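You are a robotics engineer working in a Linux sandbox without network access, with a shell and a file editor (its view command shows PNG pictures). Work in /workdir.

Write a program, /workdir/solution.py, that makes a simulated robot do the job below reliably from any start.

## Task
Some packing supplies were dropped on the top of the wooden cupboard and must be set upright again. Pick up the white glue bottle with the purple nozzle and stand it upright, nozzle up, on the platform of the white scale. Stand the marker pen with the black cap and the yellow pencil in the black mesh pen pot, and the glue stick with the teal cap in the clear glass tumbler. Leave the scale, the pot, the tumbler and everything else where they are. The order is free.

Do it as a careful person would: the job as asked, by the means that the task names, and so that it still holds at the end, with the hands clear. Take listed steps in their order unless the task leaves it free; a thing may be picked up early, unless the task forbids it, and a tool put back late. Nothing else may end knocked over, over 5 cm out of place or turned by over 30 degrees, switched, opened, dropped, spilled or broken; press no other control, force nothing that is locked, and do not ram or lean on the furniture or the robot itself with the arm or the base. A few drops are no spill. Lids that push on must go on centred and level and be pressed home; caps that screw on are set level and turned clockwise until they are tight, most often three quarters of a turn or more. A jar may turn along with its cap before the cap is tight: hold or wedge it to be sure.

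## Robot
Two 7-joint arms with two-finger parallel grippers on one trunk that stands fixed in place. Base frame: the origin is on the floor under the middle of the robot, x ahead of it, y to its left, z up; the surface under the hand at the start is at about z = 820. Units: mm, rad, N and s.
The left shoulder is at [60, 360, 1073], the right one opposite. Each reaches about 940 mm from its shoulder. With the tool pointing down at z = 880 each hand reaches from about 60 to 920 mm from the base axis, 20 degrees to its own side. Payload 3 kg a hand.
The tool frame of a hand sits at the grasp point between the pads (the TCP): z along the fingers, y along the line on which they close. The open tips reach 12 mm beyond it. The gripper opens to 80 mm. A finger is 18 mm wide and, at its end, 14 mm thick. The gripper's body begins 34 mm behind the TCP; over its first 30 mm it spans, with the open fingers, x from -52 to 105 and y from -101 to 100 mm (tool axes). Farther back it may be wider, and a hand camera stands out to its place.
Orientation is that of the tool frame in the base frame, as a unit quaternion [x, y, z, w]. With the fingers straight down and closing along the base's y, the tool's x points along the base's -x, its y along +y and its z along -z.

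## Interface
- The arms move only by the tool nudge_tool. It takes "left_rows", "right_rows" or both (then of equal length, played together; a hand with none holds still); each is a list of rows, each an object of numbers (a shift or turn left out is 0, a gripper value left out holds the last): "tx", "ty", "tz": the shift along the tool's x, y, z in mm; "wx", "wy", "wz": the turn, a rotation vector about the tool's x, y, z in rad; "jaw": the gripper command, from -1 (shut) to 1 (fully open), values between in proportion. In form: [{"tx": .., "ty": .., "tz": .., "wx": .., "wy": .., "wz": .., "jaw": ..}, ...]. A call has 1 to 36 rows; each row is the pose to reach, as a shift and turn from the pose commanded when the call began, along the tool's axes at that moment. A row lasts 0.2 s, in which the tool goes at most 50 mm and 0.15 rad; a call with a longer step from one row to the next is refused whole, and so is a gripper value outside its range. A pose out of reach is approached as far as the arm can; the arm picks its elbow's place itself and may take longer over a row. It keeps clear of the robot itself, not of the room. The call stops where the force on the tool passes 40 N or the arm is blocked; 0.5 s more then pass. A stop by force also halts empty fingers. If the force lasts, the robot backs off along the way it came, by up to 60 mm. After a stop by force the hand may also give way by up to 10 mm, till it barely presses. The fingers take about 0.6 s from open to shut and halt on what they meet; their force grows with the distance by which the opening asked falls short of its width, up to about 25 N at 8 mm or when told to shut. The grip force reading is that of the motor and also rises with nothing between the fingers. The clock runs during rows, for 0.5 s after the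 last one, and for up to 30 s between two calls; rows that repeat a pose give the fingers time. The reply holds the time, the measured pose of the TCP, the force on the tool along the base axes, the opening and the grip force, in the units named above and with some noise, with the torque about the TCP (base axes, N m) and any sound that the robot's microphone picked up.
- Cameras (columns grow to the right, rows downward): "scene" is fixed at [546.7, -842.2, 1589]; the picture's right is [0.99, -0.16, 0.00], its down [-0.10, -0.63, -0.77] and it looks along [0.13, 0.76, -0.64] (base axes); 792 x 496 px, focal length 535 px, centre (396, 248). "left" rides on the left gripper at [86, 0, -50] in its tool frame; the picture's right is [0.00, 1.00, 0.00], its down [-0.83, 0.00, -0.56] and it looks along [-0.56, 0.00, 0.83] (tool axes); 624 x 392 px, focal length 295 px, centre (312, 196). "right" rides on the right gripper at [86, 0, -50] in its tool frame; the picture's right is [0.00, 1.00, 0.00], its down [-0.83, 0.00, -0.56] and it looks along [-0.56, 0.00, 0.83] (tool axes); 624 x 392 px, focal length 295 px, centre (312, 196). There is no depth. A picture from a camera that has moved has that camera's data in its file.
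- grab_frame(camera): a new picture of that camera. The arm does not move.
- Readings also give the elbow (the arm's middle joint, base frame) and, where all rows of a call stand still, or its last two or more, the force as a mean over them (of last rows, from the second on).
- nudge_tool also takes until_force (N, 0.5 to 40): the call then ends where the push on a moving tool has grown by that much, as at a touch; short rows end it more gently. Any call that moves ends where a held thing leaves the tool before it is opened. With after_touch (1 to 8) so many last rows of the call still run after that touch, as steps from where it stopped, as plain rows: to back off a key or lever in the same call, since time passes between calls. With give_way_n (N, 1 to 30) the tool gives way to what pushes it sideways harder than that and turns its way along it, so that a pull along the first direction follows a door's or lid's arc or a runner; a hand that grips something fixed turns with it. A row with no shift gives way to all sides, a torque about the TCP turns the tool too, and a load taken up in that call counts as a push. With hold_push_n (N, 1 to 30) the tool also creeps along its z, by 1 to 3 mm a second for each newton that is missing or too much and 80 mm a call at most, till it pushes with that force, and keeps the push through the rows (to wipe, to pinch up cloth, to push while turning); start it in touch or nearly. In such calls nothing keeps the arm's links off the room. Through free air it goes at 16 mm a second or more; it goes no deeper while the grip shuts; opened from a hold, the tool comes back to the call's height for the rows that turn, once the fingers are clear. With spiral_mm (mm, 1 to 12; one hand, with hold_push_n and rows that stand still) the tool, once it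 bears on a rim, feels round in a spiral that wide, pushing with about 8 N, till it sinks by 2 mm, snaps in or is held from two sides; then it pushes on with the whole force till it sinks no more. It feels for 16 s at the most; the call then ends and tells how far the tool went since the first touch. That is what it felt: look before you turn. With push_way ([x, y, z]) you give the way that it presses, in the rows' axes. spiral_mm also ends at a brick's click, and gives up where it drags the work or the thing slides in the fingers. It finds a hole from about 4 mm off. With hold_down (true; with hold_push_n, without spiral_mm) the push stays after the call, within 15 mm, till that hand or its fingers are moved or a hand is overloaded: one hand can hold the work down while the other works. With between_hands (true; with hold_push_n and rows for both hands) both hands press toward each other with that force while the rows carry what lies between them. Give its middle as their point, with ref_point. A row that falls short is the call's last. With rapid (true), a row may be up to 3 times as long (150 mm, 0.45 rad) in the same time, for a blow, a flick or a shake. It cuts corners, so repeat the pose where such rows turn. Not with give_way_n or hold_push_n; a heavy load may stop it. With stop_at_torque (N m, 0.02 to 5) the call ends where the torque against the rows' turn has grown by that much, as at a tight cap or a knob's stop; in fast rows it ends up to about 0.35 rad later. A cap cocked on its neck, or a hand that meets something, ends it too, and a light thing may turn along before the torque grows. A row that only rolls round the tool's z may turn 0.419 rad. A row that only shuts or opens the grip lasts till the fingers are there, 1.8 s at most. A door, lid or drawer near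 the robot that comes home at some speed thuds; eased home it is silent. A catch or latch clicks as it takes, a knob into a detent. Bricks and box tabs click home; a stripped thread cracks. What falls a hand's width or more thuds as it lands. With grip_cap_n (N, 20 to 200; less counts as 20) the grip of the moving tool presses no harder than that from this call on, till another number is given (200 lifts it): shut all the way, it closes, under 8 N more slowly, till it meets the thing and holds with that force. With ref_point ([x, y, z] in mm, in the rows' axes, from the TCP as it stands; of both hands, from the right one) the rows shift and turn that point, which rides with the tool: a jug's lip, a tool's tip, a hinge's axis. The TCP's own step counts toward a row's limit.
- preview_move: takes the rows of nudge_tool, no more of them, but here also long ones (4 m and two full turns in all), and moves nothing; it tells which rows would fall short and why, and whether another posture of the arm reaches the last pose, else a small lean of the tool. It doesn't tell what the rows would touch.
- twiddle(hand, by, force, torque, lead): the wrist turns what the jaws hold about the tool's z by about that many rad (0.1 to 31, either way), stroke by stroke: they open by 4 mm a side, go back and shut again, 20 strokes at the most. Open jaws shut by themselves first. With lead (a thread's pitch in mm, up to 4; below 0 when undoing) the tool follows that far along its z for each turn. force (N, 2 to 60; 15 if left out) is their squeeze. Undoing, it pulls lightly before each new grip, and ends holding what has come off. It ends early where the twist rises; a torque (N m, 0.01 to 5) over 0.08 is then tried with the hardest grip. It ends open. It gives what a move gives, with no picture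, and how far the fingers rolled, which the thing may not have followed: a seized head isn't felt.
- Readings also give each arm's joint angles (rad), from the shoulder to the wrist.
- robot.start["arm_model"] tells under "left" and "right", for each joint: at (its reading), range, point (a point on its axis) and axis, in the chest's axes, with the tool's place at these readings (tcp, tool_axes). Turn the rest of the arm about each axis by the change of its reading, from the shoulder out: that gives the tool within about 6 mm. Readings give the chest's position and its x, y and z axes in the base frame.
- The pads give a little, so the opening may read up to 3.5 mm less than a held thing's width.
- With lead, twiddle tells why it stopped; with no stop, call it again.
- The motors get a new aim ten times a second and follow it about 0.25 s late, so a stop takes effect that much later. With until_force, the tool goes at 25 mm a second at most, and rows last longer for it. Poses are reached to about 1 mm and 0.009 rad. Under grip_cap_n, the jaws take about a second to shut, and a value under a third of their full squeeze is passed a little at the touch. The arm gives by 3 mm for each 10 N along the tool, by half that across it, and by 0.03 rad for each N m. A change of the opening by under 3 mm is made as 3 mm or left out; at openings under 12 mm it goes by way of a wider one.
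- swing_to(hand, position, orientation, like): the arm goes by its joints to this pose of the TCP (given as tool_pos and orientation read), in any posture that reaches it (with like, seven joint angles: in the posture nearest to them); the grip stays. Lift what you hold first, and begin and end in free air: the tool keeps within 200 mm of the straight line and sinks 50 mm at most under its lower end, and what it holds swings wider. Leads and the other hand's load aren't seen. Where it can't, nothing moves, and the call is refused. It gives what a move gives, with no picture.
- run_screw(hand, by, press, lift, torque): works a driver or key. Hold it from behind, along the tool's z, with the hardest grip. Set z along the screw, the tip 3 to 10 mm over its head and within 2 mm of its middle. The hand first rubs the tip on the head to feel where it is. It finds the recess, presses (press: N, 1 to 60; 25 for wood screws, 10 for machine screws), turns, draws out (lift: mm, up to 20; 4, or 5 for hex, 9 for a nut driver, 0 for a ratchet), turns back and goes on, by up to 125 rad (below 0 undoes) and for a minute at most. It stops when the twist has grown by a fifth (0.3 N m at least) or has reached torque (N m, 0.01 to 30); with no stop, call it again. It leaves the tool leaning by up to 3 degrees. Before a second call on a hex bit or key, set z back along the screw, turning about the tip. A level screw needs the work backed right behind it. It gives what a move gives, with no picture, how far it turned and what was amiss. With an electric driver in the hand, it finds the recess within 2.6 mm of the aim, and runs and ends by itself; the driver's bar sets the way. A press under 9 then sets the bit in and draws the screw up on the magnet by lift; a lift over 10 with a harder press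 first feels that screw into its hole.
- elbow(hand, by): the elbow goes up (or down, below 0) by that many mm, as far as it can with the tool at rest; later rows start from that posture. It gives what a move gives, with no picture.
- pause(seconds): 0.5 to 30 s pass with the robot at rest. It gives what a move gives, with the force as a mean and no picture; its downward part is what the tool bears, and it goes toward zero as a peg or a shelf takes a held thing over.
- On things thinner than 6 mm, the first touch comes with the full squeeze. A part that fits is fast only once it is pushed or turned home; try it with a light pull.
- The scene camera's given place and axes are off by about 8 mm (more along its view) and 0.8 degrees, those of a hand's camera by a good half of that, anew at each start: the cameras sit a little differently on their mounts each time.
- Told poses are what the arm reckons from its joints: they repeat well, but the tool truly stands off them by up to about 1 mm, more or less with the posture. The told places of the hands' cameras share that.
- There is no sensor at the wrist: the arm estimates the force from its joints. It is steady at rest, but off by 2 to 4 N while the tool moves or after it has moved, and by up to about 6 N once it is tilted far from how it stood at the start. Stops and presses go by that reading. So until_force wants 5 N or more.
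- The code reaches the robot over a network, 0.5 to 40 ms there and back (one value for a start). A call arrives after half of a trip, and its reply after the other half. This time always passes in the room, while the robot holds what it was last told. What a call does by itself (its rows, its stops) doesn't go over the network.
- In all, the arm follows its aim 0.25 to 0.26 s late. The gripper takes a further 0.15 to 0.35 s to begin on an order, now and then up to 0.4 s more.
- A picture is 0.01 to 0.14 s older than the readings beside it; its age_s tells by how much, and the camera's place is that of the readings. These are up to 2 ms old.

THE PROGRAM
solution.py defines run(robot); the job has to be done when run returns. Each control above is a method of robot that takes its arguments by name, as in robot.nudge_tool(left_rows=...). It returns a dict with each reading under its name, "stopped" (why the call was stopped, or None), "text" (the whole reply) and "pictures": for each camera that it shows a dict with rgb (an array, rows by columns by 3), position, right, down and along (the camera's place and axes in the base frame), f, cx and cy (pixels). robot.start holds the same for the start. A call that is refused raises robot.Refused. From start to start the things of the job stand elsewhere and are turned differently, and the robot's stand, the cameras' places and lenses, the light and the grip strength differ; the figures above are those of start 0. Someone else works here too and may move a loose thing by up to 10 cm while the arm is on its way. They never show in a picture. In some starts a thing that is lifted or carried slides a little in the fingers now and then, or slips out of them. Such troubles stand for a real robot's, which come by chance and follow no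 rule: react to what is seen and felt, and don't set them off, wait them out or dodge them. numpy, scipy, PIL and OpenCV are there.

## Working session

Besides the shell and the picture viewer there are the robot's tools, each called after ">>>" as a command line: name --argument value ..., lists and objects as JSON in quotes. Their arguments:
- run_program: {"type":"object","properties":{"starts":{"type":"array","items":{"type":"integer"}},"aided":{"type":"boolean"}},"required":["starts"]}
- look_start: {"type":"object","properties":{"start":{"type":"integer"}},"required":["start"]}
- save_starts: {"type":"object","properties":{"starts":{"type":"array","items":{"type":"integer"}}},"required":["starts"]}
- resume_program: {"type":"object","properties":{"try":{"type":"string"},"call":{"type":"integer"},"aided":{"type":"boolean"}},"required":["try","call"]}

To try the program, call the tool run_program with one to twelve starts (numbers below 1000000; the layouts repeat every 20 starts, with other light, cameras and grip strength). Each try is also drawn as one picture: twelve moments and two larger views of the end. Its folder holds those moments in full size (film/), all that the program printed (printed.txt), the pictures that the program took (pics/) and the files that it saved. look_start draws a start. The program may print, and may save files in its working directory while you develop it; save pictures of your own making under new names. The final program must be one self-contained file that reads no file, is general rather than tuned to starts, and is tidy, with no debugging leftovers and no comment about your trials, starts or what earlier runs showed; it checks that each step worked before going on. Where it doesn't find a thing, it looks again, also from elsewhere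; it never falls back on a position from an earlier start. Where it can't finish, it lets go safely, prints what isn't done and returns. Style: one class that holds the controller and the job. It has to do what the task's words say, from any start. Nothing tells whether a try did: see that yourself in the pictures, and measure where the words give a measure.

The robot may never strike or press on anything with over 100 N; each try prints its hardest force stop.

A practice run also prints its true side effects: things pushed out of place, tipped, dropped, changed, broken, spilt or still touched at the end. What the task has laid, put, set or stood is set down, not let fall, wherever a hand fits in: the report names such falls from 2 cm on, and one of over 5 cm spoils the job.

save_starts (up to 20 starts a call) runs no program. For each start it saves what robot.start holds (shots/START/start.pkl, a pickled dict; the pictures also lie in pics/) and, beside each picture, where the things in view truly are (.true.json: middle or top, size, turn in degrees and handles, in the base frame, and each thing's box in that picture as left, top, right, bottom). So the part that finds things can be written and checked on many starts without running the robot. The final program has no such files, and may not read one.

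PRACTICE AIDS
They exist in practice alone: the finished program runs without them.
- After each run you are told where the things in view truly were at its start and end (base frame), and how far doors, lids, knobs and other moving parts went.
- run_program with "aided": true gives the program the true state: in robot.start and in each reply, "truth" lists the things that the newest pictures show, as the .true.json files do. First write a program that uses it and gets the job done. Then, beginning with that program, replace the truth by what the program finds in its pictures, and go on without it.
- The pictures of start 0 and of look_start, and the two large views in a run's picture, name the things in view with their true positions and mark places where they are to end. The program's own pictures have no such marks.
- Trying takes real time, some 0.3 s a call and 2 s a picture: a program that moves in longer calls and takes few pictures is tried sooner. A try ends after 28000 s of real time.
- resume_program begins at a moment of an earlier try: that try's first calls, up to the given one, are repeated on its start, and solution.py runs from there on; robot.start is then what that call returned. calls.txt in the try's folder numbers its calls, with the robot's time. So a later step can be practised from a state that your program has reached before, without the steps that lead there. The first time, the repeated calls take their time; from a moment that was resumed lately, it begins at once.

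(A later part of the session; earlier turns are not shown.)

```bash
cd /workdir/dev; cat p3_job.py
```

```text
# ---------------------------------------------------------------- the controller and the job

class Job:
    """Drives the robot through the job.

    A step that fails raises RuntimeError, and its thing is tried anew; LookupError means that a thing wasn't found."""

    def __init__(self, robot):
        self.robot, self.readings = robot, dict(robot.start)
        arms = {}
        for hand in HANDS:
            view = make_view(robot.start["pictures"][hand], hand)
            camera = np.linalg.inv(self.tool(hand)) @ frame(view.place, view.axes[:, 2], view.axes[:, 0])
            arms[hand] = make_arm(robot.start["arm_model"][hand], np.array(robot.start["chest position"]), camera)
        self.world = Record(arms=arms, postures={hand: self.posture(hand) for hand in HANDS}, z=820.0, poses={},
                            other=None, caution=CAUTIONS[0], failed=[])
        self.mounts, self.casts, self.flat, self.votes = dict.fromkeys(HANDS, np.zeros(6)), {}, None, 0
        self.held, self.aimed, self.parked, self.last_seen, self.inspected = None, None, set(), {}, []
        self.unsure, self.alarms = set(), dict.fromkeys(HOMES.values(), 0)
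        self.troubles = (RuntimeError, LookupError, ValueError, robot.Refused)

    # Readings and motion

    def call(self, control, **arguments):
        """Works a control and takes over its readings; gives why it was stopped, if it was."""
        reply = getattr(self.robot, control)(**arguments)
        self.readings.update(reply)
        self.world.postures = {hand: self.posture(hand) for hand in HANDS}
        if self.held and self.width(self.held.hand) < 0.4 * self.held.grasp.width:
            name = self.held.name
            self.last_seen[name], self.held, self.aimed = np.r_[self.held_pose()[:2, 3], self.world.z + 20], None, None
            raise RuntimeError(f"the {name} slipped out of the fingers")
        return reply["stopped"]

    def tool(self, hand):
        axes = Rotation.from_quat(self.readings[f"{hand}_orientation"]).as_matrix()
        return frame(np.array(self.readings[f"{hand}_tool_pos"], float), axes[:, 2], axes[:, 0])

    def posture(self, hand):
        return np.array(self.readings[f"{hand}_joint angles"], float)

    def width(self, hand):
        return self.readings[f"{hand}_width"]

    def holds(self, hand):
        return self.held is not None and self.held.hand == hand

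    def held_pose(self):
        return self.tool(self.held.hand) @ np.linalg.inv(self.held.grasp.pose)

    def load(self, hand):
        """The balls of a hand and of what it holds, in its tool frame."""
        balls = hand_balls(self.width(hand))
        if self.holds(hand):
            balls = np.vstack([balls, placed(np.linalg.inv(self.held.grasp.pose), thing_balls(SHAPES[self.held.name]))])
        return balls

    def body(self, hand, load):
        """The balls of an arm and of its load, in the base frame."""
        joints = forward(self.world.arms[hand], self.posture(hand)[None])[1][0]
        return np.vstack([placed(self.tool(hand), load), link_balls(joints)])

    def world_for(self, hand):
        """The world with the other arm in it."""
        return altered(self.world, other=self.body(OTHER[hand], self.load(OTHER[hand])))

    def glide(self, ways, pace=40.0, **guard):
        """Takes tools along straight lines through the poses given for each hand, at pace mm a row."""
        stops, rows = {}, {}
        for hand, poses in ways.items():
            steps = np.linalg.inv(self.tool(hand)) @ np.reshape(poses, (-1, 4, 4))
            turns = Rotation.from_matrix(steps[:, :3, :3]).as_rotvec()
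            stops[hand] = np.vstack([np.zeros(6), np.c_[steps[:, :3, 3], turns]])
        legs = np.diff(list(stops.values()), axis=1)
        counts = np.maximum(length(legs[..., :3]) / pace, length(legs[..., 3:]) / 0.12).max(0).astype(int) + 1
        for hand, way in stops.items():
            line = np.vstack([np.linspace(a, b, count + 1)[1:] for a, b, count in zip(way, way[1:], counts)])
            rows[f"{hand}_rows"] = [dict(zip(("tx", "ty", "tz", "wx", "wy", "wz"), row)) for row in line.tolist()]
        self.parked -= ways.keys()
        return self.call("nudge_tool", **rows, **guard)

    def move(self, hand, poses, pace=40.0, **guard):
        """Glides one tool through free air and checks that it got there."""
        stopped = self.glide({hand: poses}, pace, **guard)
        if stopped or length(self.tool(hand)[:3, 3] - np.reshape(poses, (-1, 4, 4))[-1, :3, 3]) > 5:
            raise RuntimeError(f"the {hand} hand did not get there: {stopped or 'it fell short'}")

    def feel(self, hand, poses):
        """Moves one tool close by things, ready to stop at a touch."""
        self.move(hand, poses, 5, until_force=9)

    def set_jaws(self, hand, opening):
        """Opens or shuts the fingers; if they are stopped while they open, it tries once more."""
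        rows = {f"{hand}_rows": [{"jaw": float(opening / 40 - 1)}] * 3}
        if self.call("nudge_tool", **rows) and self.width(hand) < opening - 3:
            self.call("nudge_tool", **rows)

    def hop(self, hand, posture):
        """Swings an arm by its joints straight to a posture."""
        pose = forward(self.world.arms[hand], posture[None])[0][0]
        self.parked.discard(hand)
        stopped = self.call("swing_to", hand=hand, position=pose[:3, 3].tolist(), like=posture.tolist(),
                            orientation=Rotation.from_matrix(pose[:3, :3]).as_quat().tolist())
        if stopped:
            raise RuntimeError(f"the {hand} arm was stopped: {stopped}")

    def swing(self, hand, goal):
        """Takes an arm to a posture by a way that keeps clear of everything; tells whether there was one."""
        stride = np.inf
        for spread, careful in ((0.45, True), (0.8, True), (0.6, False), (0.9, False)):
            carrying = careful and self.holds(hand)
            hops = route(self.world_for(hand), hand, goal, self.load(hand), carrying, spread, stride)
            try:
                for posture in hops or ():
                    self.hop(hand, posture)
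                if hops:
                    return True
            except self.robot.Refused:
                stride = max(0.7 * length(posture - self.posture(hand)), 0.8)
        return False

    def park(self, hand):
        """Takes an empty hand out of the way, unless it is there."""
        if hand not in self.parked and not self.holds(hand):
            poses = np.array([pointing(PARKING * (1, SIDE[hand], 1), spin) for spin in range(0, 360, 45)])
            postures, cost = best_postures(self.world_for(hand), hand, poses)
            cost += length(postures - self.posture(hand))
            if not any(self.swing(hand, postures[k]) for k in np.argsort(cost)[:3] if np.isfinite(cost[k])):
                raise RuntimeError(f"the {hand} arm found no way out")
            self.parked.add(hand)

    def enter(self, hand, pose, posture):
        """Takes a tool to the pose from which a stroke begins; tells whether it was nearly there already."""
        step = np.linalg.inv(self.tool(hand)) @ pose
        near = length(step[:3, 3]) < 25 and np.trace(step[:3, :3]) > 2.9
        if near and np.abs(posture - self.posture(hand)).max() < 0.6:
            self.move(hand, pose)
            return True
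        self.park(OTHER[hand])
        if not self.swing(hand, posture):
            raise RuntimeError(f"the {hand} arm found no way there")
        return False

    # Looking

    def snap(self, *hands):
        """Views from these hands' cameras, with the robot's own body marked."""
        self.call("pause", seconds=0.5)
        views, fingers = [], len(FINGER)
        for hand in hands:
            view = make_view(self.robot.grab_frame(camera=hand)["pictures"][hand], hand)
            own, other = (self.body(h, hand_balls(self.width(h))) for h in (hand, OTHER[hand]))
            parts = [balls[k:k + fingers] for balls in (own, other) for k in (0, fingers)]
            view.robot = [skin(balls) for balls in parts + list(other[2 * fingers:, None])]
            correct(view, self.mounts[hand])
            view.clear = (~outline_mask(view, view.robot, 8 if self.casts else 25)).astype(np.uint8)
            if self.casts:
                classify(view, self.casts[hand])
            views.append(view)
        return views

    def aim(self, world, hand, places, costs, target):
        """Brings a hand's camera to look at the target from one of these places; tells whether it could."""
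        postures = vantages(world, hand, places, costs, target, self.load(hand))
        return any(self.swing(hand, posture) for posture in postures)

    def look(self, wish, target):
        """Views of the target from near the wished place, by the hand of that side."""
        hand, target = "left" if wish[1] > 0 else "right", np.array(target)
        hand = OTHER[hand] if self.holds(hand) else hand
        if abs(self.tool(OTHER[hand])[1, 3] - wish[1]) < 450:
            self.park(OTHER[hand])
        world, places = self.world_for(hand), wish + np.vstack([np.zeros(3)] + [SPOKES * far for far in (50, 110, 190)])
        costs = length(places - wish) / 50 + 6 * hidden_share(world, places, target[None])
        return self.snap(hand) if self.aim(world, hand, places, costs, target) else []

    def watch(self, option):
        """Brings the free hand's camera to see the held thing from the side, and out of the way of setting it down."""
        hand, rise = self.held.hand, option.loaded[1]
        spine = moved(option.thing, np.outer(np.linspace(-0.9, 0.9, 7), SHAPES[self.held.name].half * UP))
        way, far, tilt = combinations(np.arange(0, 360, 15), (270, 350, 450), (36, 49, 62, 75))
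        sights, target = heading(way, tilt), option.thing[:3, 3] + 0.4 * rise
        places, body = target + far[:, None] * sights, self.body(hand, hand_balls(self.width(hand)))
        lowered = altered(self.world, other=body - np.r_[rise, ARM_GAP])
        costs = far / 100 + np.abs(tilt - 60) / 15 - 4 * np.abs(sights @ option.tool[:3, 1])
        costs += 10 * hidden_share(lowered, places, spine)
        swept = [body + np.r_[end - rise, 0] for end in (0 * UP, option.empty[1])] + [self.body(hand, self.load(hand))]
        self.aim(altered(self.world, other=np.vstack(swept)), OTHER[hand], places, costs, target)

    def scan(self):
        """Views of the whole top from above."""
        (_, back), (right, left), z, views = self.world.x, self.world.y, self.world.z, []
        for y, ahead in ((right + 450, 0), (right + 150, 0), (right + 750, 0), (left - 550, 300), (left - 400, 0)):
            with suppress(*self.troubles):
                views += self.look((back - 190, y, z + 380), (back - 190, y + ahead, z + 0.4 * ahead))
        return views

    def learn_room(self, views):
        """Calibrates the cameras on these views and finds the top's height and edges."""
        self.mounts, self.world.z = calibrate(views, self.world.z)
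        for view in views:
            view.clear = (~outline_mask(view, view.robot, 8)).astype(np.uint8)
        self.casts = {hand: colour_cast([view for view in views if view.hand == hand], self.world.z) for hand in HANDS}
        for view in views:
            classify(view, self.casts[view.hand])
        self.world.x, self.world.y = find_top(views, self.world.z)

    def learn_clutter(self, views, afresh=False):
        """Works out what stands on the top besides the known things, from new views and unless afresh the old ones."""
        for view in views:
            view.known = outline_mask(view, [solid(*thing) for thing in self.world.poses.items()], 3).astype(np.uint8)
        if afresh:
            self.flat, self.votes = find_flat(views, self.world.z), 0
            self.world.paper = find_paper(views, self.world.z)
        self.votes = self.votes + count_votes(views, self.world, self.flat)
        held = carve(*self.votes, self.world.x[1])
        self.world.clutter = distances(held) - np.maximum(distances(~held) - CELL, 0)

    def survey(self):
        """Looks the top over, first from its front edge and then from above, and finds the things of the job."""
        views = []
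        for place, *angles in SURVEY:
            self.glide({h: pointing(np.multiply(place, (1, SIDE[h], 1)), *np.multiply(angles, (SIDE[h], 1, SIDE[h])))
                        for h in HANDS})
            views += self.snap(*HANDS)
        self.learn_room(views)
        self.learn_clutter(views, afresh=True)
        views = [altered(view, tones=None) for view in views + self.scan()]
        self.learn_room(views)
        for name in SURE:
            self.locate(name, views)
        self.learn_clutter(views, afresh=True)

    def past_held(self, views):
        """These views without what the held thing hides in them."""
        return [hiding(view, [solid(self.held.name, self.held_pose())]) for view in views] if self.held else views

    def locate(self, name, views, near=None, deep=False):
        """Finds a thing in views, near a place or anywhere on the top; tells whether it did.

        With deep, it counts as found only where the views show it from different sides."""
        if not views or deep and not shows_depth(views, near):
            return False
        x, y = (self.world.x, self.world.y) if near is None else np.add.outer(near[:2], (-115, 115))
        pose, quality = find(self.world, name, self.past_held(views), x, y)
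        found = quality > SURE[name] and (not deep or shows_depth(views, pose[:3, 3]))
        if found:
            self.world.poses[name] = pose
        if found or near is None:
            self.last_seen[name] = pose[:3, 3]
        return found

    def look_for(self, name, views):
        """Finds a thing about where it was last seen: in these views, else in new ones from other sides."""
        near = self.last_seen[name]
        for offset in LOOKS:
            if self.locate(name, views, near, name in SHAPES):
                return True
            views = views[-2:] + self.look(near + offset, near)
        return self.locate(name, views, near)

    def relocate(self, name, views=()):
        """Finds a thing anew, if need be over the whole top."""
        if name in self.last_seen and self.look_for(name, list(views)):
            return
        self.world.poses.pop(name, None)
        if not self.locate(name, self.scan()) and not (name in self.last_seen and self.look_for(name, [])):
            raise LookupError(f"the {name} is not to be seen")

    def inspect(self, place):
        """Looks at the clutter by a place from all round, unless that has been done; tells whether it did."""
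        if any(length(place - other) < 80 for other in self.inspected):
            return False
        self.inspected.append(place)
        self.learn_clutter([view for offset in ROUND_LOOKS for view in self.look(place + offset, place)])
        return True

    def check_grip(self, views):
        """Finds how the held thing sits in the fingers; tells whether it showed clearly."""
        tool = self.tool(self.held.hand)
        pose, quality = fit_held(SHAPES[self.held.name], self.held_pose(), tool, views)
        if quality > 0.4:
            self.held.grasp = Record(pose=np.linalg.inv(pose) @ tool, width=self.held.grasp.width, cost=0.0)
        return quality > 0.55

    def check_home(self, name, views):
        """Tells whether a home stands where it stood, by these views; after two alarms it is taken to."""
        place = self.world.poses[name][:3, 3]
        pose, quality = find(self.world, name, self.past_held(views), *np.add.outer(place[:2], (-115, 115)))
        if length(pose[:3, 3] - place) < 12 or quality < GLIMPSED[name] or self.alarms[name] == 2:
            return True
        self.alarms[name] += 1
        self.unsure.add(name)
        return False

    def review(self, homes):
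        """Looks anew at these homes and at what belongs there."""
        for home in sorted(homes):
            self.unsure.discard(home)
            with suppress(*self.troubles):
                place = self.last_seen[home] + 50 * UP
                views = [view for offset in LOOKS[:2] for view in self.look(place + offset, place)]
                self.relocate(home, views)
                for name in HOMES:
                    if HOMES[name] == home and length(self.last_seen[name] - place) < 150:
                        self.relocate(name, views)

    # Taking and setting down

    def approach(self, name, option, trusting):
        """Brings the open fingers near a thing. Gives the option as corrected by sight, or None if it no longer fits.

        When trusting, it goes on even though the hand's own camera doesn't make the thing out."""
        hand, self.aimed = option.hand, option.tool
        self.unsure |= {other for other, pose in self.world.poses.items()
                        if other not in SHAPES and length((pose - option.tool)[:2, 3]) < 160}
        self.set_jaws(hand, 80)
        self.enter(hand, shifted(option.tool, option.empty[1]), option.entry)
        for back in (40, 25):
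            found = self.locate(name, self.snap(hand), option.thing[:3, 3]) or trusting
            fresh = corrected(self.world, name, option)
            if not found or not fresh:
                self.move(hand, shifted(option.tool, option.empty[1]))
                self.relocate(name, self.snap(hand))
                return None
            if back == 40 or fresh.opening != option.opening:
                self.set_jaws(hand, fresh.opening)
            option = fresh
            self.feel(hand, shifted(option.tool, -back * option.tool[:3, 2]))
        return option

    def take(self, name, option, trusting):
        """Picks a thing up; tells whether it was where the plan had it."""
        hand, option = option.hand, self.approach(name, option, trusting)
        if not option:
            return False
        if name == "pencil" and option.thing[2, 3] < self.world.z + 6:
            self.feel(hand, shifted(option.tool, 4 * UP))
            if self.glide({hand: shifted(option.tool, -3 * UP)}, 0.5, until_force=5):
                self.glide({hand: shifted(self.tool(hand), 1.5 * UP)})
        else:
            self.feel(hand, option.tool)
        self.set_jaws(hand, 0)
        del self.world.poses[name]
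        grasp = lifted(name, option)
        if not -6 < self.width(hand) - grasp.width < 4 or self.width(hand) < 2:
            raise RuntimeError(f"the fingers missed the {name}")
        origin = option.thing if askew(option.thing) < 3 else None
        self.held = Record(hand=hand, name=name, grasp=grasp, origin=origin)
        way = way_up(self.world_for(hand), name, option, self.load(hand))
        self.move(hand, shifted(option.tool, way), 8, until_force=14)
        return True

    def plan_put(self, home, pose):
        """How to set the held thing down: at home or not, near that pose if it can be; else on any free spot."""
        hand, name, grasp, options = self.held.hand, self.held.name, self.held.grasp, {}
        if pose is not None:
            poses, bias, rise = goal_poses(self.world, name) if home else (rolled(SHAPES[name], pose), 0.0, SETTING)
            change = length(poses[:, :3, 3] - pose[:3, 3]) / 10 + 5 * length(poses[:, :3, 0] - pose[:3, 0])
            bias += np.minimum(change, 4)
            options = options_for(self.world, hand, name, poses[None], [grasp], rise, bias, tries=40)
        if not options:
            spare, bias = spare_poses(self.world, name)
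            home, options = False, options_for(self.world, hand, name, spare, [grasp], SETTING, bias)
        if not options:
            raise RuntimeError(f"there is no way to set the {name} down")
        return home, min(options.values(), key=lambda option: option.cost)

    def line_up(self, home, pose):
        """Brings the held thing over its place, and the other hand's camera to see both.

        If its home seems to have been moved, the thing goes back to where it lay."""
        hand, name, checked = self.held.hand, self.held.name, False
        for _ in range(7):
            home, option = self.plan_put(home, pose)
            pose, self.aimed = option.thing, option.tool
            if self.enter(hand, shifted(option.tool, option.loaded[1]), option.entry) and checked:
                return home, option
            self.watch(option)
            views = self.snap(*HANDS)
            self.check_grip(views)
            checked = not home or self.check_home(HOMES[name], views)
            if not checked:
                home, pose = False, self.held.origin
        raise RuntimeError(f"the place for the {name} keeps changing")

    def lower(self, home, option, trusting):
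        """Lowers the held thing till it rests; tells whether it may be let go there.

        When trusting, a touch counts even though the thing seems to hang a little above its place."""
        hand, name, tilt = self.held.hand, self.held.name, tilt_of(option.thing[:3, 2])
        beyond = 0 if abs(tilt - 90) < 10 else 14
        touched = (self.glide({hand: shifted(option.tool, 7 * UP)}, 5, until_force=9)
                   or self.glide({hand: shifted(option.tool, -beyond * UP)}, 0.8, until_force=5))
        if self.tool(hand)[2, 3] > option.tool[2, 3] + 25:
            return False
        views = self.snap(*HANDS)
        by_touch = not self.check_grip(views) or SHAPES[name].round or trusting
        if home and HOMES[name] == "pen pot" and not self.check_home("pen pot", views):
            return False
        pose = self.held_pose()
        seated = resting(SHAPES[name], pose, floor_under(self.world, pose))
        rests = pose[2, 3] - seated[2, 3] < (40 if touched and by_touch else 9)
        true = pose[:3, 2] @ option.thing[:3, 2] > math.cos(math.radians(7 if tilt < 5 else 12))
        return rests and true and (not home or is_home(self.world, name, seated))

    def put(self, home, pose):
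        """Sets the held thing down, at its home or on a free spot, and sees where it has come to rest."""
        hand, name = self.held.hand, self.held.name
        for attempt in range(3):
            home, option = self.line_up(home, pose)
            if self.lower(home, option, attempt > 0):
                break
            pose = option.thing
            self.move(hand, shifted(option.tool, option.loaded[1]), 15)
        else:
            raise RuntimeError(f"the {name} does not come to rest")
        self.world.poses[name], self.last_seen[name], self.held = self.held_pose(), self.held_pose()[:3, 3], None
        self.set_jaws(hand, option.opening)
        self.move(hand, shifted(self.tool(hand), option.empty), 15)
        self.aimed = None
        self.relocate(name, self.snap(*HANDS))

    # The job

    def withdraw(self):
        """Takes hands that are among the things up and out."""
        for hand in HANDS:
            if self.tool(hand)[2, 3] < self.world.z + 170:
                if not self.holds(hand):
                    self.set_jaws(hand, min(self.width(hand) + 10, 80))
                way = UP if self.holds(hand) else -self.tool(hand)[:3, 2]
                self.glide({hand: shifted(self.tool(hand), 80 * way)}, 15)

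    def let_go(self):
        """Lowers the held thing over the freest spot nearby, till it touches, and lets it go."""
        hand, name, tool = self.held.hand, self.held.name, self.tool(self.held.hand)
        drop = (lowest(SHAPES[name], self.held_pose()) - self.world.z) * UP
        sides = level_grid(0, 30, (-150, 91), (-150, 151)).reshape(-1, 3)
        ways = along_way(tool, np.stack([sides, sides - drop + 12 * UP], 1))
        gap = clearance(self.world_for(hand), placed(ways, self.load(hand)), True).min(0)
        inset = self.held_pose()[0, 3] + sides[:, 0] - self.world.x[0] - SHAPES[name].half
        merit = np.minimum(np.minimum(gap, inset), 30) - 0.05 * length(sides)
        self.glide({hand: shifted(tool, sides[merit.argmax()])}, 15)
        self.glide({hand: shifted(self.tool(hand), -drop - 5 * UP)}, 15, until_force=6)
        self.last_seen[name], self.held = self.held_pose()[:3, 3], None
        self.set_jaws(hand, min(self.width(hand) + 20, 80))
        self.glide({hand: shifted(self.tool(hand), -80 * self.tool(hand)[:3, 2])}, 15)

    def back_off(self):
        """After a failed step: notes the pose it aimed at, and gets the hands clear and empty."""
        if self.aimed is not None:
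            self.world.failed.append(self.aimed)
        with suppress(*self.troubles):
            self.withdraw()
        with suppress(*self.troubles):
            if self.held:
                self.put(False, None)
        with suppress(*self.troubles):
            if self.held:
                self.let_go()
        self.aimed = None

    def plan(self, name):
        """The next move toward getting a thing home, or None.

        Where room is short it looks closer, then makes do with less margin, and at last clears the way."""
        for planner in (plan_move, plan_clearing):
            for caution in CAUTIONS:
                self.world.caution = caution
                plan = planner(self.world, name)
                if (plan is None or plan.take.cost > CRAMPED) and self.inspect(self.world.poses[name][:3, 3]):
                    plan = planner(self.world, name)
                if plan is None and self.inspect(self.world.poses[HOMES[name]][:3, 3]):
                    plan = planner(self.world, name)
                if plan:
                    return plan
        return None

    def deliver(self, name):
        """Brings a thing home, by as many moves as it takes."""
        misses, moving = 0, name
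        for _ in range(12):
            try:
                self.review(self.unsure)
                for needed in (HOMES[name], name, moving):
                    if needed not in self.world.poses:
                        self.relocate(needed)
                if is_home(self.world, name):
                    return
                plan = self.plan(name)
                if plan is None:
                    return
                moving = plan.name
                misses = 0 if self.take(moving, plan.take, misses > 1) else misses + 1
                if misses > 1:
                    self.world.failed.append(plan.take.tool)
                if self.held:
                    self.put(plan.home, plan.put.thing)
            except self.troubles as trouble:
                print(f"Trouble with the {moving}: {trouble}.")
                self.back_off()
                if isinstance(trouble, LookupError):
                    return

    def deliver_all(self):
        """Brings all things home, a leaning bottle first, and goes round again for any that isn't seen there."""
        names = list(HOMES)
        if "glue bottle" in self.world.poses and tilt_of(self.world.poses["glue bottle"][:3, 2]) < 75:
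            names.sort(key=lambda name: name != "glue bottle")
        for _ in range(3):
            for name in names:
                self.deliver(name)
            self.review(set(HOMES.values()))
            if all(is_home(self.world, name) for name in names):
                return

    def run(self):
        """Does the job, takes the hands clear and tells what isn't done."""
        try:
            self.survey()
        except self.troubles as trouble:
            print(f"The cupboard could not be surveyed: {trouble}.")
        else:
            self.deliver_all()
            for hand in HANDS:
                with suppress(*self.troubles):
                    self.park(hand)
        for name, home in HOMES.items():
            if not is_home(self.world, name):
                print(f"Not done: the {name} is not in its place at the {home}.")


def run(robot):
    Job(robot).run()
```

```bash
cd /workdir/dev; cat fake.py; cat debug.py; cat stub.py; cat mk.sh
```

```text
"""kinematic stand-in for the robot; truth-based perception. fake.py L3 R17 ... (layout or random)"""
import sys,time,traceback,numpy as np,sol as M,common
from t3 import world
from debug import d
from scipy.spatial.transform import Rotation as Rot
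np.set_printoptions(precision=0,suppress=True,linewidth=200)
import os; SLIP=float(os.environ.get('SLIP',0))
M.shows_depth=lambda *a: True
def gap(W,n):
    if n in M.CUPS:
        b=np.array([np.r_[W.poses[n][:2,3],W.z+h,41] for h in(42,55)]); return M.clearance(M.altered(M.without(W,n),caution=-4),b,True)
    return M.clearance(M.altered(M.without(W,n),caution=-4),M.placed(W.poses[n],M.thing_balls(M.SHAPES[n])),True)
def add_paper(W):
    import cv2; g=M.level_grid(W.z,M.CELL)[...,:2]-(W.poses['scale'][:2,3]-[696,250])
    W.paper=cv2.GaussianBlur(sum((np.abs(g-c)<[40,64]).all(-1) for c in([626,-140],[616,20])).astype(np.float32),(0,0),1.5)
def layout(a):
    k=int(a[1:]); W=world(k%20); add_paper(W)
    if a[0]=='L': return W
    r=np.random.default_rng(k); o=W.poses['scale'][:3,3]-[696,250,0]; o[2]=W.z
    for n in('glue stick','marker','glue bottle','tumbler','pen pot'): del W.poses[n]
    def put(n,x,y,ax,need=0):
        for _ in range(500):
            p=o+[r.uniform(*x),r.uniform(*y),0]; A=ax(); P=M.frame(p,A,np.cross([0,1e-3,1],A))
            W.poses[n]=M.resting(M.SHAPES[n],P,W.z) if n in M.SHAPES else P
            S=W.poses['scale']; off=np.abs((M.solid(n,W.poses[n])-S[:3,3])@S[:3,:2])-M.SCALE.half
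            if gap(W,n)>need and off.max(1).min()>0 and M.solid(n,W.poses[n])[:,0].min()>W.x[0]-15: return
        raise ValueError(n)
    put('tumbler',(620,955),(-400,-300),lambda:M.UP); put('pen pot',(630,945),(-390,-180),lambda:M.UP)
    put('glue stick',(560,970),(280,665),lambda:M.UP); put('marker',(549,790),(340,670),lambda:M.heading(r.uniform(0,360)))
    for sp in (2,10,25,50,80,120):
        try: put('glue bottle',(718-sp,718+sp),(-358-sp/2,-358+sp/2),lambda:M.heading(92+r.uniform(-1,1)*min(sp,30)),-1); break
        except ValueError: pass
    return W
class Fake:
    class Refused(Exception): pass
    def __init__(s,W,st,seed):
        s.W=W; s.q=dict(W.postures); s.w={h:80. for h in M.HANDS}; s.held=None; s.start=st; s.r=np.random.default_rng(seed); s.notes=[]; s.n=0; s.low=99; s.path=[]; s.slip=SLIP
    def tool(s,h): return M.forward(s.W.arms[h],s.q[h][None])[0][0]
    def reply(s,stop=None):
        s.n+=1; r=dict(stopped=stop)
        for h in M.HANDS:
            T=s.tool(h); r.update({h+'_tool_pos':T[:3,3],h+'_orientation':Rot.from_matrix(T[:3,:3]).as_quat(),h+'_joint angles':s.q[h],h+'_width':s.w[h]})
        return r
    def check(s,h,what):
        T,J,_=M.forward(s.W.arms[h],s.q[h][None]); o=M.OTHER[h]; To,Jo,_=M.forward(s.W.arms[o],s.q[o][None])
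        W=M.altered(s.W,caution=-10,other=np.vstack([M.placed(To[0],M.hand_balls(s.w[o])),M.link_balls(Jo[0])])-[0,0,0,15])
        B=np.vstack([M.placed(T[0],M.hand_balls(s.w[h])),M.link_balls(J[0])])
        if s.held and s.held[0]==h:
            n=s.held[1]; s.W.poses[n]=T[0]@s.held[2]; W=M.without(W,n); s.path.append(s.W.poses[n])
            if what=='swing': B=np.vstack([B,M.placed(s.W.poses[n],M.thing_balls(M.SHAPES[n]))])
        g=M.clearance(W,B[:,None]+[0,0,0,0],True); 
        if g.min()<(-3.5 if what=='nudge' else 8): s.hit=min(s.hit,(g.min(),what,h,int(g.argmin()),tuple(B[g.argmin(),:3].round())))
    def drop(s):
        h,n,_=s.held; S=M.SHAPES[n]; r=s.r; P=s.path[r.integers(len(s.path))]; keep=s.W.poses[n]; sc=s.W.poses['scale']
        if s.path[-1][2,3]<s.path[0][2,3]-5 and M.length((s.path[-1]-s.path[0])[:2,3])<5: return
        for k in range(400):
            a=np.degrees(np.arctan2(P[1,2],P[0,2]))+r.normal()*(15+k/4) if abs(P[2,2])<.8 else r.uniform(0,360); A=M.heading(a)
            p=P[:3,3]+np.r_[r.normal(size=2)*(15+k/4),0]+S.round*r.normal()*30*np.cross(M.UP,A)
            Q=M.frame(p,A,np.cross(M.UP,A)); Q=s.W.poses[n]=M.resting(S,Q,M.floor_under(M.altered(s.W,poses={'scale':sc}),Q))
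            off=(np.abs((M.solid(n,Q)-sc[:3,3])@sc[:3,:2])-M.SCALE.half).max(1); on=M.lowest(S,Q)>s.W.z+9
            cup=min(M.length((Q-s.W.poses[c])[:2,3]) for c in M.CUPS)<45
            if gap(s.W,n)>-1 and not cup and (np.mean(off<0)>.7 if on else off.min()>0) and Q[0,3]>s.W.x[0]+10:
                s.held=None; s.w[h]=0; s.notes.append(f'SLIP{Q[:2,3]}a{a%360:.0f}'+'S'*int(on)); return
        s.W.poses[n]=keep
    def done(s,stop=None):
        if s.held and s.path and s.r.random()<s.slip: s.drop()
        s.path=[]
        if s.hit[0]<99: s.notes.append(f'HIT@{s.n} {s.hit[0]:.0f} {s.hit[1:4]} {np.array(s.hit[4])}')
        return s.reply(stop)
    def pause(s,seconds): return s.reply()
    def swing_to(s,hand,position,orientation,like):
        s.hit=(99,)
        for q in np.linspace(s.q[hand],like,25): s.q[hand]=q; s.check(hand,'swing')
        return s.done()
    def nudge_tool(s,until_force=None,**k):
        s.hit=(99,)
        for key,rows in k.items():
            h=key[:-5]; T0=s.tool(h); arm=s.W.arms[h]
            if len(rows)>36: raise s.Refused('too many rows')
            if 'jaw' in rows[0]: s.jaw(h,40*(rows[0]['jaw']+1)); continue
            for r in rows:
                D=np.eye(4); D[:3,3]=[r['tx'],r['ty'],r['tz']]; D[:3,:3]=M.turn([r['wx'],r['wy'],r['wz']]); z0=s.tool(h)[2,3]
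                s.q[h]=M.solve(arm,(T0@D)[None],s.q[h][None],5,False)[0][0]; s.check(h,'nudge')
                if until_force and s.held and s.held[0]==h and s.tool(h)[2,3]<z0-.2:
                    n=s.held[1]; P=s.W.poses[n]
                    if M.lowest(M.SHAPES[n],P)<M.floor_under(s.W,P): return s.done('touch')
        return s.done()
    def jaw(s,h,w):
        if w<1:
            T=s.tool(h); n=min(M.SHAPES,key=lambda n:M.thing_gap(M.SHAPES[n],s.W.poses[n],T[:3,3])); P=s.W.poses[n]; y=P[:3,:3].T@T[:3,1]; a=(T[:3,3]-P[:3,3])@P[:3,2]
            if M.SHAPES[n].round and abs(y[2])>.15:
                c=P[:3,3]+a*P[:3,2]; A=M.unit(P[:3,2]-T[:3,1]*y[2]); P=s.W.poses[n]=M.frame(c-a*A,A,P[:3,0]); y=P[:3,:3].T@T[:3,1]; s.notes.append('skew')
            w=2*M.length(y[:2]*[M.half_width(M.SHAPES[n],a),M.half_width(M.SHAPES[n],a,2)])
            g=M.lifted(n,M.Record(thing=P,tool=T,grasp=M.Record(pose=np.linalg.inv(P)@T))); s.held=(h,n,np.linalg.inv(g.pose))
        elif s.held and s.held[0]==h:
            n=s.held[1]; s.held=None; P=s.W.poses[n]; s.W.poses[n]=M.resting(M.SHAPES[n],P,M.floor_under(s.W,P))
            if M.HOMES[n]=='pen pot' and M.is_home(s.W,n): s.rest=n
        s.w[h]=w
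class Job(M.Job):
    def __init__(s,W,seed,trouble):
        st=common.load(seed%20); s.F=Fake(W,st,seed); M.Job.__init__(s,s.F); s.trouble=trouble; s.verbose=False
        for h in M.HANDS: W.arms[h].camera=s.world.arms[h].camera
    def note(s,x): s.F.notes.append(x)
    def survey(s):
        W=s.F.W; vars(s.world).update(x=W.x,y=W.y,z=W.z,clutter=W.clutter,paper=W.paper)
        for n in M.SURE: s.locate(n,[1])
    def snap(s,*h):
        n=getattr(s.F,'rest',None)
        if n:
            c=M.home_poses(s.F.W,n); P=s.F.W.poses[n]; s.F.W.poses[n]=max(c,key=lambda Q:Q[:2,2]@P[:2,2]+.05*s.F.r.normal()); s.F.rest=None
        return [1]*len(h)
    def learn_clutter(s,v): pass
    def locate(s,n,views,near=None,deep=False):
        if not views: return False
        s.world.poses[n]=M.shifted(s.F.W.poses[n],np.r_[s.F.r.normal(size=2)*.7,0]); s.last_seen[n]=s.world.poses[n][:3,3]; return True
    def check_grip(s,v):
        h,n,G=s.F.held; 
        if s.F.r.random()<s.trouble:
            T=s.F.tool(h); P=T@G; dz=s.F.r.uniform(3,12); ax=P[:3,2]; mv=-dz*(ax*ax[2]+.3*(M.UP-ax*ax[2])); G=np.linalg.inv(T)@M.shifted(P,mv); s.F.held=(h,n,G)
        s.held.grasp=M.Record(pose=np.linalg.inv(G),width=s.held.grasp.width,cost=0.)
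    def check_home(s,n,v): return True
    def aim(s,w,h,p,c,t):
        r=M.Job.aim(s,w,h,p,c,t)
        if not r: s.note(f'aim{"W" if len(p)>100 else ""} {h[0]} {t}')
        return r
    def plan(s,n):
        p=M.Job.plan(s,n)
        if p is None: s.note(f'NONE {n} {s.world.poses[n][:3,3]}')
        else: s.note(f"{p.name[-6:]}{'!' if p.name!=n else ''}:{p.take.hand[0]}{p.take.cost:.0f}{'H' if p.home else 's'}"+(f'c{s.world.caution:.0f}' if s.world.caution<4 else ''))
        if s.verbose and p: print(s.F.n,n,d(p.take),'->',d(p.put))
        return p
    def take(s,*a):
        r=M.Job.take(s,*a)
        if 0 and r and M.length((s.F.tool(a[1].hand)-a[1].tool)[:3,3]-a[1].loaded[1])>20: s.note(f'drift{(s.F.tool(a[1].hand)-a[1].tool)[:2,3]}')
        if not r: s.note('miss')
        return r
    def back_off(s):
        t=traceback.format_exc().strip().split('\n')[-1]
        if 'slipped' not in t: s.note('BACKOFF '+t[14:90])
        M.Job.back_off(s)
    def let_go(s): s.note('LETGO'); M.Job.let_go(s)
if __name__=='__main__':
    import io,contextlib
    for a in sys.argv[1:]:
        if a=='-v': continue
        t=time.time(); J=Job(layout(a),int(a[1:]),.3); J.verbose='-v' in sys.argv
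        with contextlib.redirect_stdout(sys.stdout if J.verbose else io.StringIO()): J.run()
        ok=all(M.is_home(J.F.W,n) for n in M.HOMES)
        if not ok and SLIP: import pickle; pickle.dump(J.world,open(f'/tmp/fail_{a}.pkl','wb'))
        print(a,'ok' if ok else 'FAIL',f'{time.time()-t:.0f}s',' | '.join(J.F.notes)[:700],flush=True)
"""dev wrapper: logs steps (vs truth when aided) to log.txt, views to views.pkl"""
import time,pickle,traceback,numpy as np,sol as M
from scipy.spatial.transform import Rotation as Rot
np.set_printoptions(precision=1,suppress=True,linewidth=220)
NAMES={'glue stick':'glue stick','glue bottle':'craft glue bottle','marker':'marker pen','pencil':'pencil','scale':'kitchen scale','pen pot':'pen pot','tumbler':'tumbler'}
def d(o):
    g=o.grasp; return f"{o.hand[0]} s{g.pose[2,3]:.0f} phi{M.tilt_of(-g.pose[:3,2]):.0f} w{g.width:.0f}/{o.opening:.0f} g{g.cost:.1f} [t{M.tilt_of(-o.tool[:3,2]):.0f} cam{'v' if o.tool[2,0]<-.05 else '^'} c{o.cost:.1f}] @{o.thing[:3,3]}"
class Spy:
    def __init__(s,robot,log):
        s.r=robot; s.start=robot.start; s.Refused=robot.Refused; s.log=log; s.n=0; s.truth={}; s.t=0; s.fresh=set(); s.pic=None; s.J=None; s.rel=None
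        s.note(robot.start)
    def note(s,r):
        s.fresh=set()
        for t in r.get('truth') or []:
            o=s.truth.get(t['name']); s.truth[t['name']]=t; s.fresh.add(t['name'])
            if o and 'centre' in t and 'centre' in o and s.J:
                dd=np.array(t['centre'])-o['centre']; h=s.J.held and NAMES[s.J.held.name]==t['name']
                if not h and (np.abs(dd).max()>1.5 or abs(t.get('tilt',0)-o.get('tilt',0))>2) and 'card' not in t['name']: s.log(f"   TRUE {t['name']} moved {dd} to {t['centre']} tilt {t.get('tilt')}")
                if h:
                    hand=s.J.held.hand
                    if hand+'_tool_pos' in r:
                        rel=Rot.from_quat(r[hand+'_orientation']).inv().apply(np.array(t['centre'])-r[hand+'_tool_pos'])
                        if s.rel is None or np.abs(rel-s.rel).max()>2.5: s.log(f"   INHAND {rel} w{r[hand+'_width']} g{r[hand+'_grip_force']} z{t['centre'][2]}"); s.rel=rel
        if s.J and not s.J.held: s.rel=None
        s.t=r.get('t',s.t)
    def __getattr__(s,name):
        def f(**k):
            s.n+=1
            try: r=getattr(s.r,name)(**k)
            except s.Refused as e:
                s.log(f"   REFUSED {name} {e} {k if name=='swing_to' else ''} from {s.J.world.postures}".replace('\n',' ')); raise
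            s.note(r)
            if name=='grab_frame': s.pic=r['pictures'][k['camera']]
            h=k.get('hand') or ('left' if 'left_rows' in k else 'right')
            if r.get('stopped'): s.log(f"   stop[{name}] {r['stopped'][24:200]} F{r[h+'_contact_force']} z{r[h+'_tool_pos'][2]}")
            for l in r['text'].split('\n'):
                if any(w in l for w in('short','sound','heard','out of reach','microphone')): s.log('   TEXT '+l[:160])
            if name=='swing_to':
                e=np.abs(np.array(r[h+'_joint angles'])-k['like']).max()
                if e>0.15: s.log(f'   swing posture off {e:.2f}')
            return r
        return f
def run(robot,body=None):
    f=open('log.txt','w'); t0=time.time(); store=open('views.pkl','wb'); count=[0]
    def log(x): f.write(f'{spy.n:3d} {spy.t:4.0f}s {x}\n'); f.flush()
    spy=Spy(robot,log); J=M.Job(spy); J.log=log; J.spy=spy; spy.J=J
    def wrap(obj,name,after=None,before=None):
        g=getattr(obj,name)
        def w(*a,**k):
            if before: before(*a,**k)
            t=time.time(); r=g(*a,**k)
            if after: after(r,time.time()-t,*a,**k)
            return r
        setattr(obj,name,w)
    def err(name,P):
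        t=spy.truth.get(NAMES[name])
        if not t: return ''
        return f" err{P[:3,3][:3 if name in M.SHAPES else 2]-t['centre'][:3 if name in M.SHAPES else 2]} tt{t['tilt']}"
    def mv(r,dt,pic,hand):
        r.id=count[0]; count[0]+=1; r.pic=pic
    wrap(M,'make_view',mv)
    def sn(r,dt,*h):
        for v in r:
            pickle.dump(('view',v.id,dict(pic=v.pic,hand=v.hand,robot=v.robot,mount=J.mounts[v.hand],cast=J.casts.get(v.hand),truth=dict(spy.truth),n=spy.n)),store)
        store.flush()
    wrap(J,'snap',sn)
    def light(): return M.Record(**{k:(dict(v) if k in('poses','postures') else v) for k,v in vars(J.world).items() if k!='clutter'})
    def fd(r,dt,world,name,views,x,y):
        ids=[v.id for v in views]; P,q=r
        log(f" find {name} v{ids if len(ids)<5 else len(ids)} q{q:.2f} {P[:3,3]} t{M.tilt_of(P[:3,2]):.0f}{err(name,P)} ({dt:.1f}s)")
        pickle.dump(('find',spy.n,dict(world=light(),name=name,ids=ids,x=x,y=y,result=r,held=J.held and (J.held.name,J.held_pose()))),store)
    wrap(M,'find',fd)
    pre={}
    def cg0(views): pre['p']=J.held_pose(); pickle.dump(('grip',spy.n,dict(held=J.held,tool=J.tool(J.held.hand),ids=[v.id for v in views])),store)
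    def cg(r,dt,views):
        P=J.held_pose(); a=np.degrees(np.arccos(np.clip(P[:3,2]@pre['p'][:3,2],-1,1)))
        q=M.fit(M.SHAPES[J.held.name],P,views,M.loose(1e-3,1e-5),True,(3,))[1]
        log(f" grip v{[v.id for v in views]} ok=True q{q:.2f} moved{(P-pre['p'])[:3,3]} {a:.1f}deg tilt{M.tilt_of(P[:3,2]):.0f}{err(J.held.name,P)} w{J.width(J.held.hand)} ({dt:.1f}s)")
    wrap(J,'check_grip',cg,cg0)
    def pm(r,dt,world,name):
        log(f"PLAN {name} c{world.caution:.0f}: "+('NONE' if r is None else f"{d(r.take)} -> {'HOME' if r.home else 'stage'} {d(r.put)}")+f' ({dt:.1f}s)')
        pickle.dump(('plan',spy.n,dict(world=light(),name=name)),store)
    wrap(M,'plan_move',pm)
    wrap(M,'plan_clearing',lambda r,dt,world,name: log(f"CLEARING for {name}: "+('NONE' if r is None else f"{r.name} {d(r.take)} -> {d(r.put)}")+f' ({dt:.1f}s)'))
    wrap(J,'plan_put',lambda r,dt,*a: log(f" put {'HOME' if r[0] else 'stage'} {d(r[1])} ({dt:.1f}s)"))
    def rt(r,dt,world,hand,goal,load,carrying,spread,stride):
        if r is None or len(r)>2 or dt>1.5: log(f"  route {hand} {r and len(r)} ({dt:.1f}s)")
        if r is None: pickle.dump(('route',spy.n,dict(world=light(),other=world.other,args=(hand,goal,load,carrying,spread,stride))),store)
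    wrap(M,'route',rt)
    wrap(J,'aim',lambda r,dt,w,hand,places,costs,t: None if r else log(f'  aim {hand} failed {t}'))
    def wa(r,dt,o):
        h=M.OTHER[J.held.hand]; c=(J.tool(h)@J.world.arms[h].camera)[:3,3]-o.thing[:3,3]; log(f"  watch d{M.length(c):.0f} el{90-M.tilt_of(M.unit(c)):.0f} side{abs(M.unit(c)@o.tool[:3,1]):.2f} ({dt:.1f}s)")
    wrap(J,'watch',wa)
    wrap(J,'let_go',None,lambda: log('LET GO'))
    wrap(J,'take',lambda r,dt,name,o,t: log(f' take -> {r} w{J.width(o.hand)} F{J.readings[o.hand+"_contact_force"]}'))
    wrap(M,'way_up',lambda r,dt,*a: len(r)>2 and log(f' drift {r[1]}'))
    wrap(J,'lower',lambda r,dt,home,o,t: log(f' lower -> {r} dz{J.tool(o.hand)[2,3]-o.tool[2,3]:.1f}'))
    wrap(J,'review',None,lambda h: h and log(f'REVIEW {sorted(h)}'))
    wrap(J,'check_home',lambda r,dt,n,v: r or log(f'ALARM {n}'))
    wrap(J,'learn_room',lambda r,dt,v: log(f'room z{J.world.z:.1f} {np.array(J.world.x)} {np.array(J.world.y)} ({dt:.0f}s)'))
    cams={}
    def lc(r,dt,views,afresh=False): cams.update({v.id:(v.place,v.axes) for v in views}); pickle.dump(('clutter',spy.n,dict(world=light(),held=np.packbits(J.world.clutter<=0),shape=J.world.clutter.shape,cams=cams,casts=J.casts)),store)
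    wrap(J,'learn_clutter',lc)
    wrap(J,'back_off',None,lambda: log('BACK OFF '+traceback.format_exc().strip().split('\n')[-1][:150]))
    try: (body or M.Job.run)(J)
    except Exception: log(traceback.format_exc()); print('CRASH',traceback.format_exc()[-300:])
    import resource; log(f'end real {time.time()-t0:.0f}s cpu {time.process_time():.0f} rss {resource.getrusage(0).ru_maxrss//1024}'); store.close()
import sys; sys.path.insert(0,'/workdir/dev')
from debug import run
cd /workdir/dev; cat p1_vision.py p1b_scene.py $(ls p2_plan.py p3_job.py 2>/dev/null) > sol.py
```

```bash
cd /workdir/dev; sed -n 262,330p p2_plan.py; grep -n "def thing_balls" -A16 p1_vision.py p1b_scene.py; sed -n 1,110p p1_vision.py
```

```text
# ---------------------------------------------------------------- grasps and moves

def gaps_to_hand(shape, pose, widths):
    """For each opening: how far a hand, at this pose in a thing's frame, stays from the thing."""
    balls = placed(pose, hand_balls(widths))
    return (thing_gap(shape, np.eye(4), balls[..., :3]) - balls[..., 3]).min(-1)


def make_grasps(shape, holds, slants):
    """Ways to hold a thing: the tool's pose in the thing's frame, the width held and a cost."""
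    grasps = []
    for along, roll, bite, cost in holds:
        width = 2 * length(heading(roll)[:2] * (half_width(shape, along), half_width(shape, along, 2)))
        for slant, side in zip(*combinations(slants, (1, -1))):
            out, back = heading(roll + 90), heading(roll + 90, slant)
            depth = max(11.5 * (back @ out) + 9 * abs(back[2]) - bite, 0)
            pose = frame(along * UP + depth * out, -back, side * np.cross(heading(roll), back))
            if (gaps_to_hand(shape, pose, [width + 12, width]) > (1.5, -1.5)).all():
                grasps.append(Record(pose=pose, width=width, cost=cost))
    return grasps


def skewed_grasps(name):
    """More grasps for a round thing that lies awkwardly: all along it, and askew to it.

    The shutting fingers turn the thing square, so each of them names the grasp that it leads to."""
    shape, grasps, widths = SHAPES[name], [], np.arange(6.0, 69)
    holds = [(along * shape.half, 0, HOLDS[name][0][2], 6) for along in (-0.7, -0.35, 0, 0.35, 0.7)]
    for square in make_grasps(shape, holds, (50, 65, 90, 115, 130)):
        pivot = square.pose[2, 3] * UP
        for skew in (0, -22, 22, -42, 42):
            pose = frame(pivot, heading(0, skew), (1, 0, 0)) @ shifted(square.pose, -pivot)
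            clear = gaps_to_hand(shape, pose, widths) > -0.5
            if clear.any():
                width, cost = widths[clear.argmax()], square.cost + abs(skew) / 8
                grasps.append(Record(pose=pose, width=width, cost=cost, square=square))
    return grasps


def rolled(shape, pose):
    """The poses that a shape can't be told from."""
    angles = np.arange(0, 360, 15 if shape.round else 180)
    if shape.round:
        pose = frame(pose[:3, 3], pose[:3, 2], np.cross(UP, pose[:3, 2]) + (1e-6, 0, 0))
    return pose @ frame(np.zeros(3), UP, heading(angles))


def thing_balls(shape):
    """Balls that fill a shape."""
    along = np.linspace(-1, 1, 13) * shape.half
    wide, thick = half_width(shape, along), half_width(shape, along, 2)
    along = np.clip(along, thick - shape.half, shape.half - thick)
    return np.vstack([np.stack([side * (wide - thick), 0 * along, along, thick], 1) for side in (1, -1)[shape.round:]])


def way_free(world, name, pose):
    """The short first shift by which a thing best comes free of its neighbours."""
    sides = np.vstack([np.zeros(3), 6 * heading(np.arange(0, 360, 45)), 12 * heading(np.arange(0, 360, 45))])
    steps = sides[:, None] + np.array([15, 35, 60, 90])[:, None] * UP
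    gap = clearance(world, placed(shifted(pose, steps), thing_balls(SHAPES[name])), True).min(1)
    return sides[np.argmax(np.minimum(gap, 7) - 0.2 * length(sides))] + 15 * UP


def along_way(poses, ways):
    """Poses all along ways that each consist of two shifts from a pose."""
    steps = np.concatenate([np.linspace(0, ways[:, 0], 3)[:-1], np.linspace(ways[:, 0], ways[:, 1], 6)])
    return shifted(poses, steps)
"""Stands the glue bottle on the scale, the marker and the pencil in the pen pot and the glue stick in the tumbler.

The hand cameras survey the cupboard's top. They are calibrated on its grain, the things of the job are found by their
colours and outlines, and whatever else stands there is mapped as clutter to keep clear of. Each thing is then taken
with a grasp that also suits its home, if need be by way of a free spot, lowered till it touches and let go. It is
looked at before it is gripped, while it is held and after it is let go, and a step that fails is planned anew.

Lengths are in mm and poses are 4x4 matrices in the base frame. A thing's z axis runs from its foot to its head.
"world" is what is known so far: the top's height and ranges (z, x, y), the things' poses, the distance to the clutter,
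where paper lies, the arms and their postures. A "view" is a picture with its camera's pose; a thing's "home" is where
it is to stand.
"""
import math
from contextlib import suppress
from types import SimpleNamespace as Record

import cv2
import numpy as np
from scipy import ndimage
from scipy.sparse.csgraph import dijkstra
from scipy.spatial.distance import cdist
from scipy.spatial.transform import Rotation

HANDS = ("left", "right")
OTHER = {"left": "right", "right": "left"}
SIDE = {"left": 1, "right": -1}
UP = np.array([0.0, 0.0, 1.0])

# The layers of a view's tones: colour classes, then light and tint. Tints are logarithms of red and blue over green.
WHITE, BLACK, PURPLE, TEAL, YELLOW, WOOD, PLAIN, GREY, LIGHT, RED, BLUE = range(11)
WOOD_TINT, TONE_UNIT = np.array([0.29, -0.32]), np.float32(4000)
# The space ahead of the robot that is mapped, and the size of its cells.
ROOM_X, ROOM_Y, ROOM_HEIGHT, CELL = (440, 1160), (-920, 1040), 434, 7.0

# Outlines from foot to head: place along the axis, half width, half thickness, colour from there on.
OUTLINES = {
    "glue stick": [(-48.5, 12.2, 12.2, WHITE), (-31.4, 12.2, 12.2, TEAL), (-28.4, 12.2, 12.2, WHITE),
                   (13, 12.2, 12.2, TEAL), (48.5, 12, 12, TEAL)],
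    "glue bottle": [(-87.5, 30, 18, WHITE), (-82, 33, 21, WHITE), (4, 33, 21, WHITE), (12, 31.5, 20.3, WHITE),
                    (20, 27.3, 18.5, WHITE), (42.5, 12.5, 12.5, WHITE), (46, 12.5, 12.5, PURPLE),
                    (46.5, 14.2, 14.2, PURPLE), (61, 14.2, 14.2, PURPLE), (65, 7, 7, PURPLE), (87.5, 2.8, 2.8, PURPLE)],
    "marker": [(-67.5, 8, 8, BLACK), (-59.3, 8.6, 8.6, WHITE), (18.8, 8.6, 8.6, BLACK), (58, 8.6, 8.6, BLACK),
               (67.5, 7.7, 7.7, BLACK)],
    "pencil": [(-86, 0.6, 0.6, PLAIN), (-75, 2.6, 2.6, YELLOW), (-68, 3.8, 3.8, YELLOW), (62, 3.8, 3.8, PLAIN),
               (86, 3.5, 3.5, PLAIN)],
}
CUPS = {"pen pot": Record(radius=38.5, wall=2.0, height=93.5, floor=3.0),
        "tumbler": Record(radius=38.7, wall=1.5, height=92.0, floor=11.5)}
SCALE = Record(half=np.array([110.0, 85.0]), height=18.0, pan_shift=18.0, pan_half=70.0)
HOMES = {"glue stick": "tumbler", "glue bottle": "scale", "marker": "pen pot", "pencil": "pen pot"}

# Where a thing may be held: place along its axis, roll about it, how far the tips pass the axis, cost.
HOLDS = {
    "glue stick": [(40, 0, 9.5, 3), (33, 0, 9.5, 1), (22, 0, 9.5, 0), (5, 0, 9.5, 0)],
    "glue bottle": [(along, roll, bite, cost + abs(along + 25) / 20) for along in range(-70, 1, 10)
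                    for roll, bite, cost in ((0, 13, 0), (0, 9, 1), (10, 9, 3), (170, 9, 3), (90, 5, 1))]
                   + [(54, roll, 10, 4) for roll in (0, 45, 90, 135)],
    "marker": [(along, 0, 6.5, (along / 47) ** 6) for along in (-56, -35, -12, 8, 32, 40, 46, 56)],
    "pencil": [(along, 0, 3.5, (along / 55) ** 4) for along in (-58, -40, -20, 0, 20, 38, 55, 72)],
}
# Angles between the fingers and the thing's axis.
SLANTS = (0, 15, 30, 45, 57, 65, 77, 90, 105, 120)
# Where along its axis the bottle's weight acts, and how far from there the pads can hold it level.
BOTTLE_BALANCE, LONGEST_LEVER = -22.0, 55.0

# How well a thing has to fit to count as found, and how much weight one view may have in a fit.
SURE = {"pen pot": 0.25, "tumbler": 0.18, "scale": 0.45,
        "glue stick": 0.53, "glue bottle": 0.6, "marker": 0.6, "pencil": 0.6}
VIEW_WEIGHT = 10.0
# How well a home has to fit at another place for that to be worth a closer look.
GLIMPSED = {"pen pot": 0.09, "tumbler": 0.0, "scale": 0.3}
# How far from a thing's outline its edges are sought, in each round of a fit.
REACHES = (9, 7, 5, 4, 3, 3)

# First looks of the left hand, mirrored for the right, from above the front edge: place, turn, tilt, way of the tilt.
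SURVEY = [((580, 170, 1130), 0, 0, 0), ((570, 250, 1130), -45, 0, 0), ((570, 400, 1130), 0, 0, 0),
          ((570, 600, 1130), -35, 0, 0), ((570, 560, 1150), 0, 30, 0), ((570, 200, 1150), 30, 30, 30)]
# Places of a camera relative to what it looks at.
LOOKS = ((-50, -30, 290), (-170, 110, 260), (-120, -170, 260), (0, 150, 250))
ROUND_LOOKS = ((0, 0, 300), (-30, -130, 280), (-60, -260, 220), (-30, 130, 280), (-60, 260, 220))
PARKING = np.array([480.0, 470.0, 1170.0])
# Lengths of the strokes toward a thing, up with it and down with it.
HOVER, LIFT, SETTING = 110.0, 120.0, 70.0
# How far from the top's front edge a round thing is lifted, where there is room for that.
EDGE_BERTH = 150.0
# Between these distances from the nearer shoulder it gets ever harder to pick up a thing that has fallen.
FAR_OUT = (690.0, 800.0)
# The costs of a move from which another way is sought: by a second grasp, and by a closer look at the clutter.
DETOUR, CRAMPED = 8.0, 9.0
# Margins around the clutter's hull, which is never too small: the usual one, then those for want of any other way.
CAUTIONS = (4.0, -3.0, -10.0, -17.0)


# ---------------------------------------------------------------- geometry

def altered(record, **changes):
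    """A copy of a record with some fields changed."""
    return Record(**{**vars(record), **changes})


def unit(v):
    v = np.asarray(v, float)
    return v / (np.linalg.norm(v, axis=-1, keepdims=True) + 1e-12)


def length(v):
    return np.linalg.norm(v, axis=-1)


def turn(rotvec):
```

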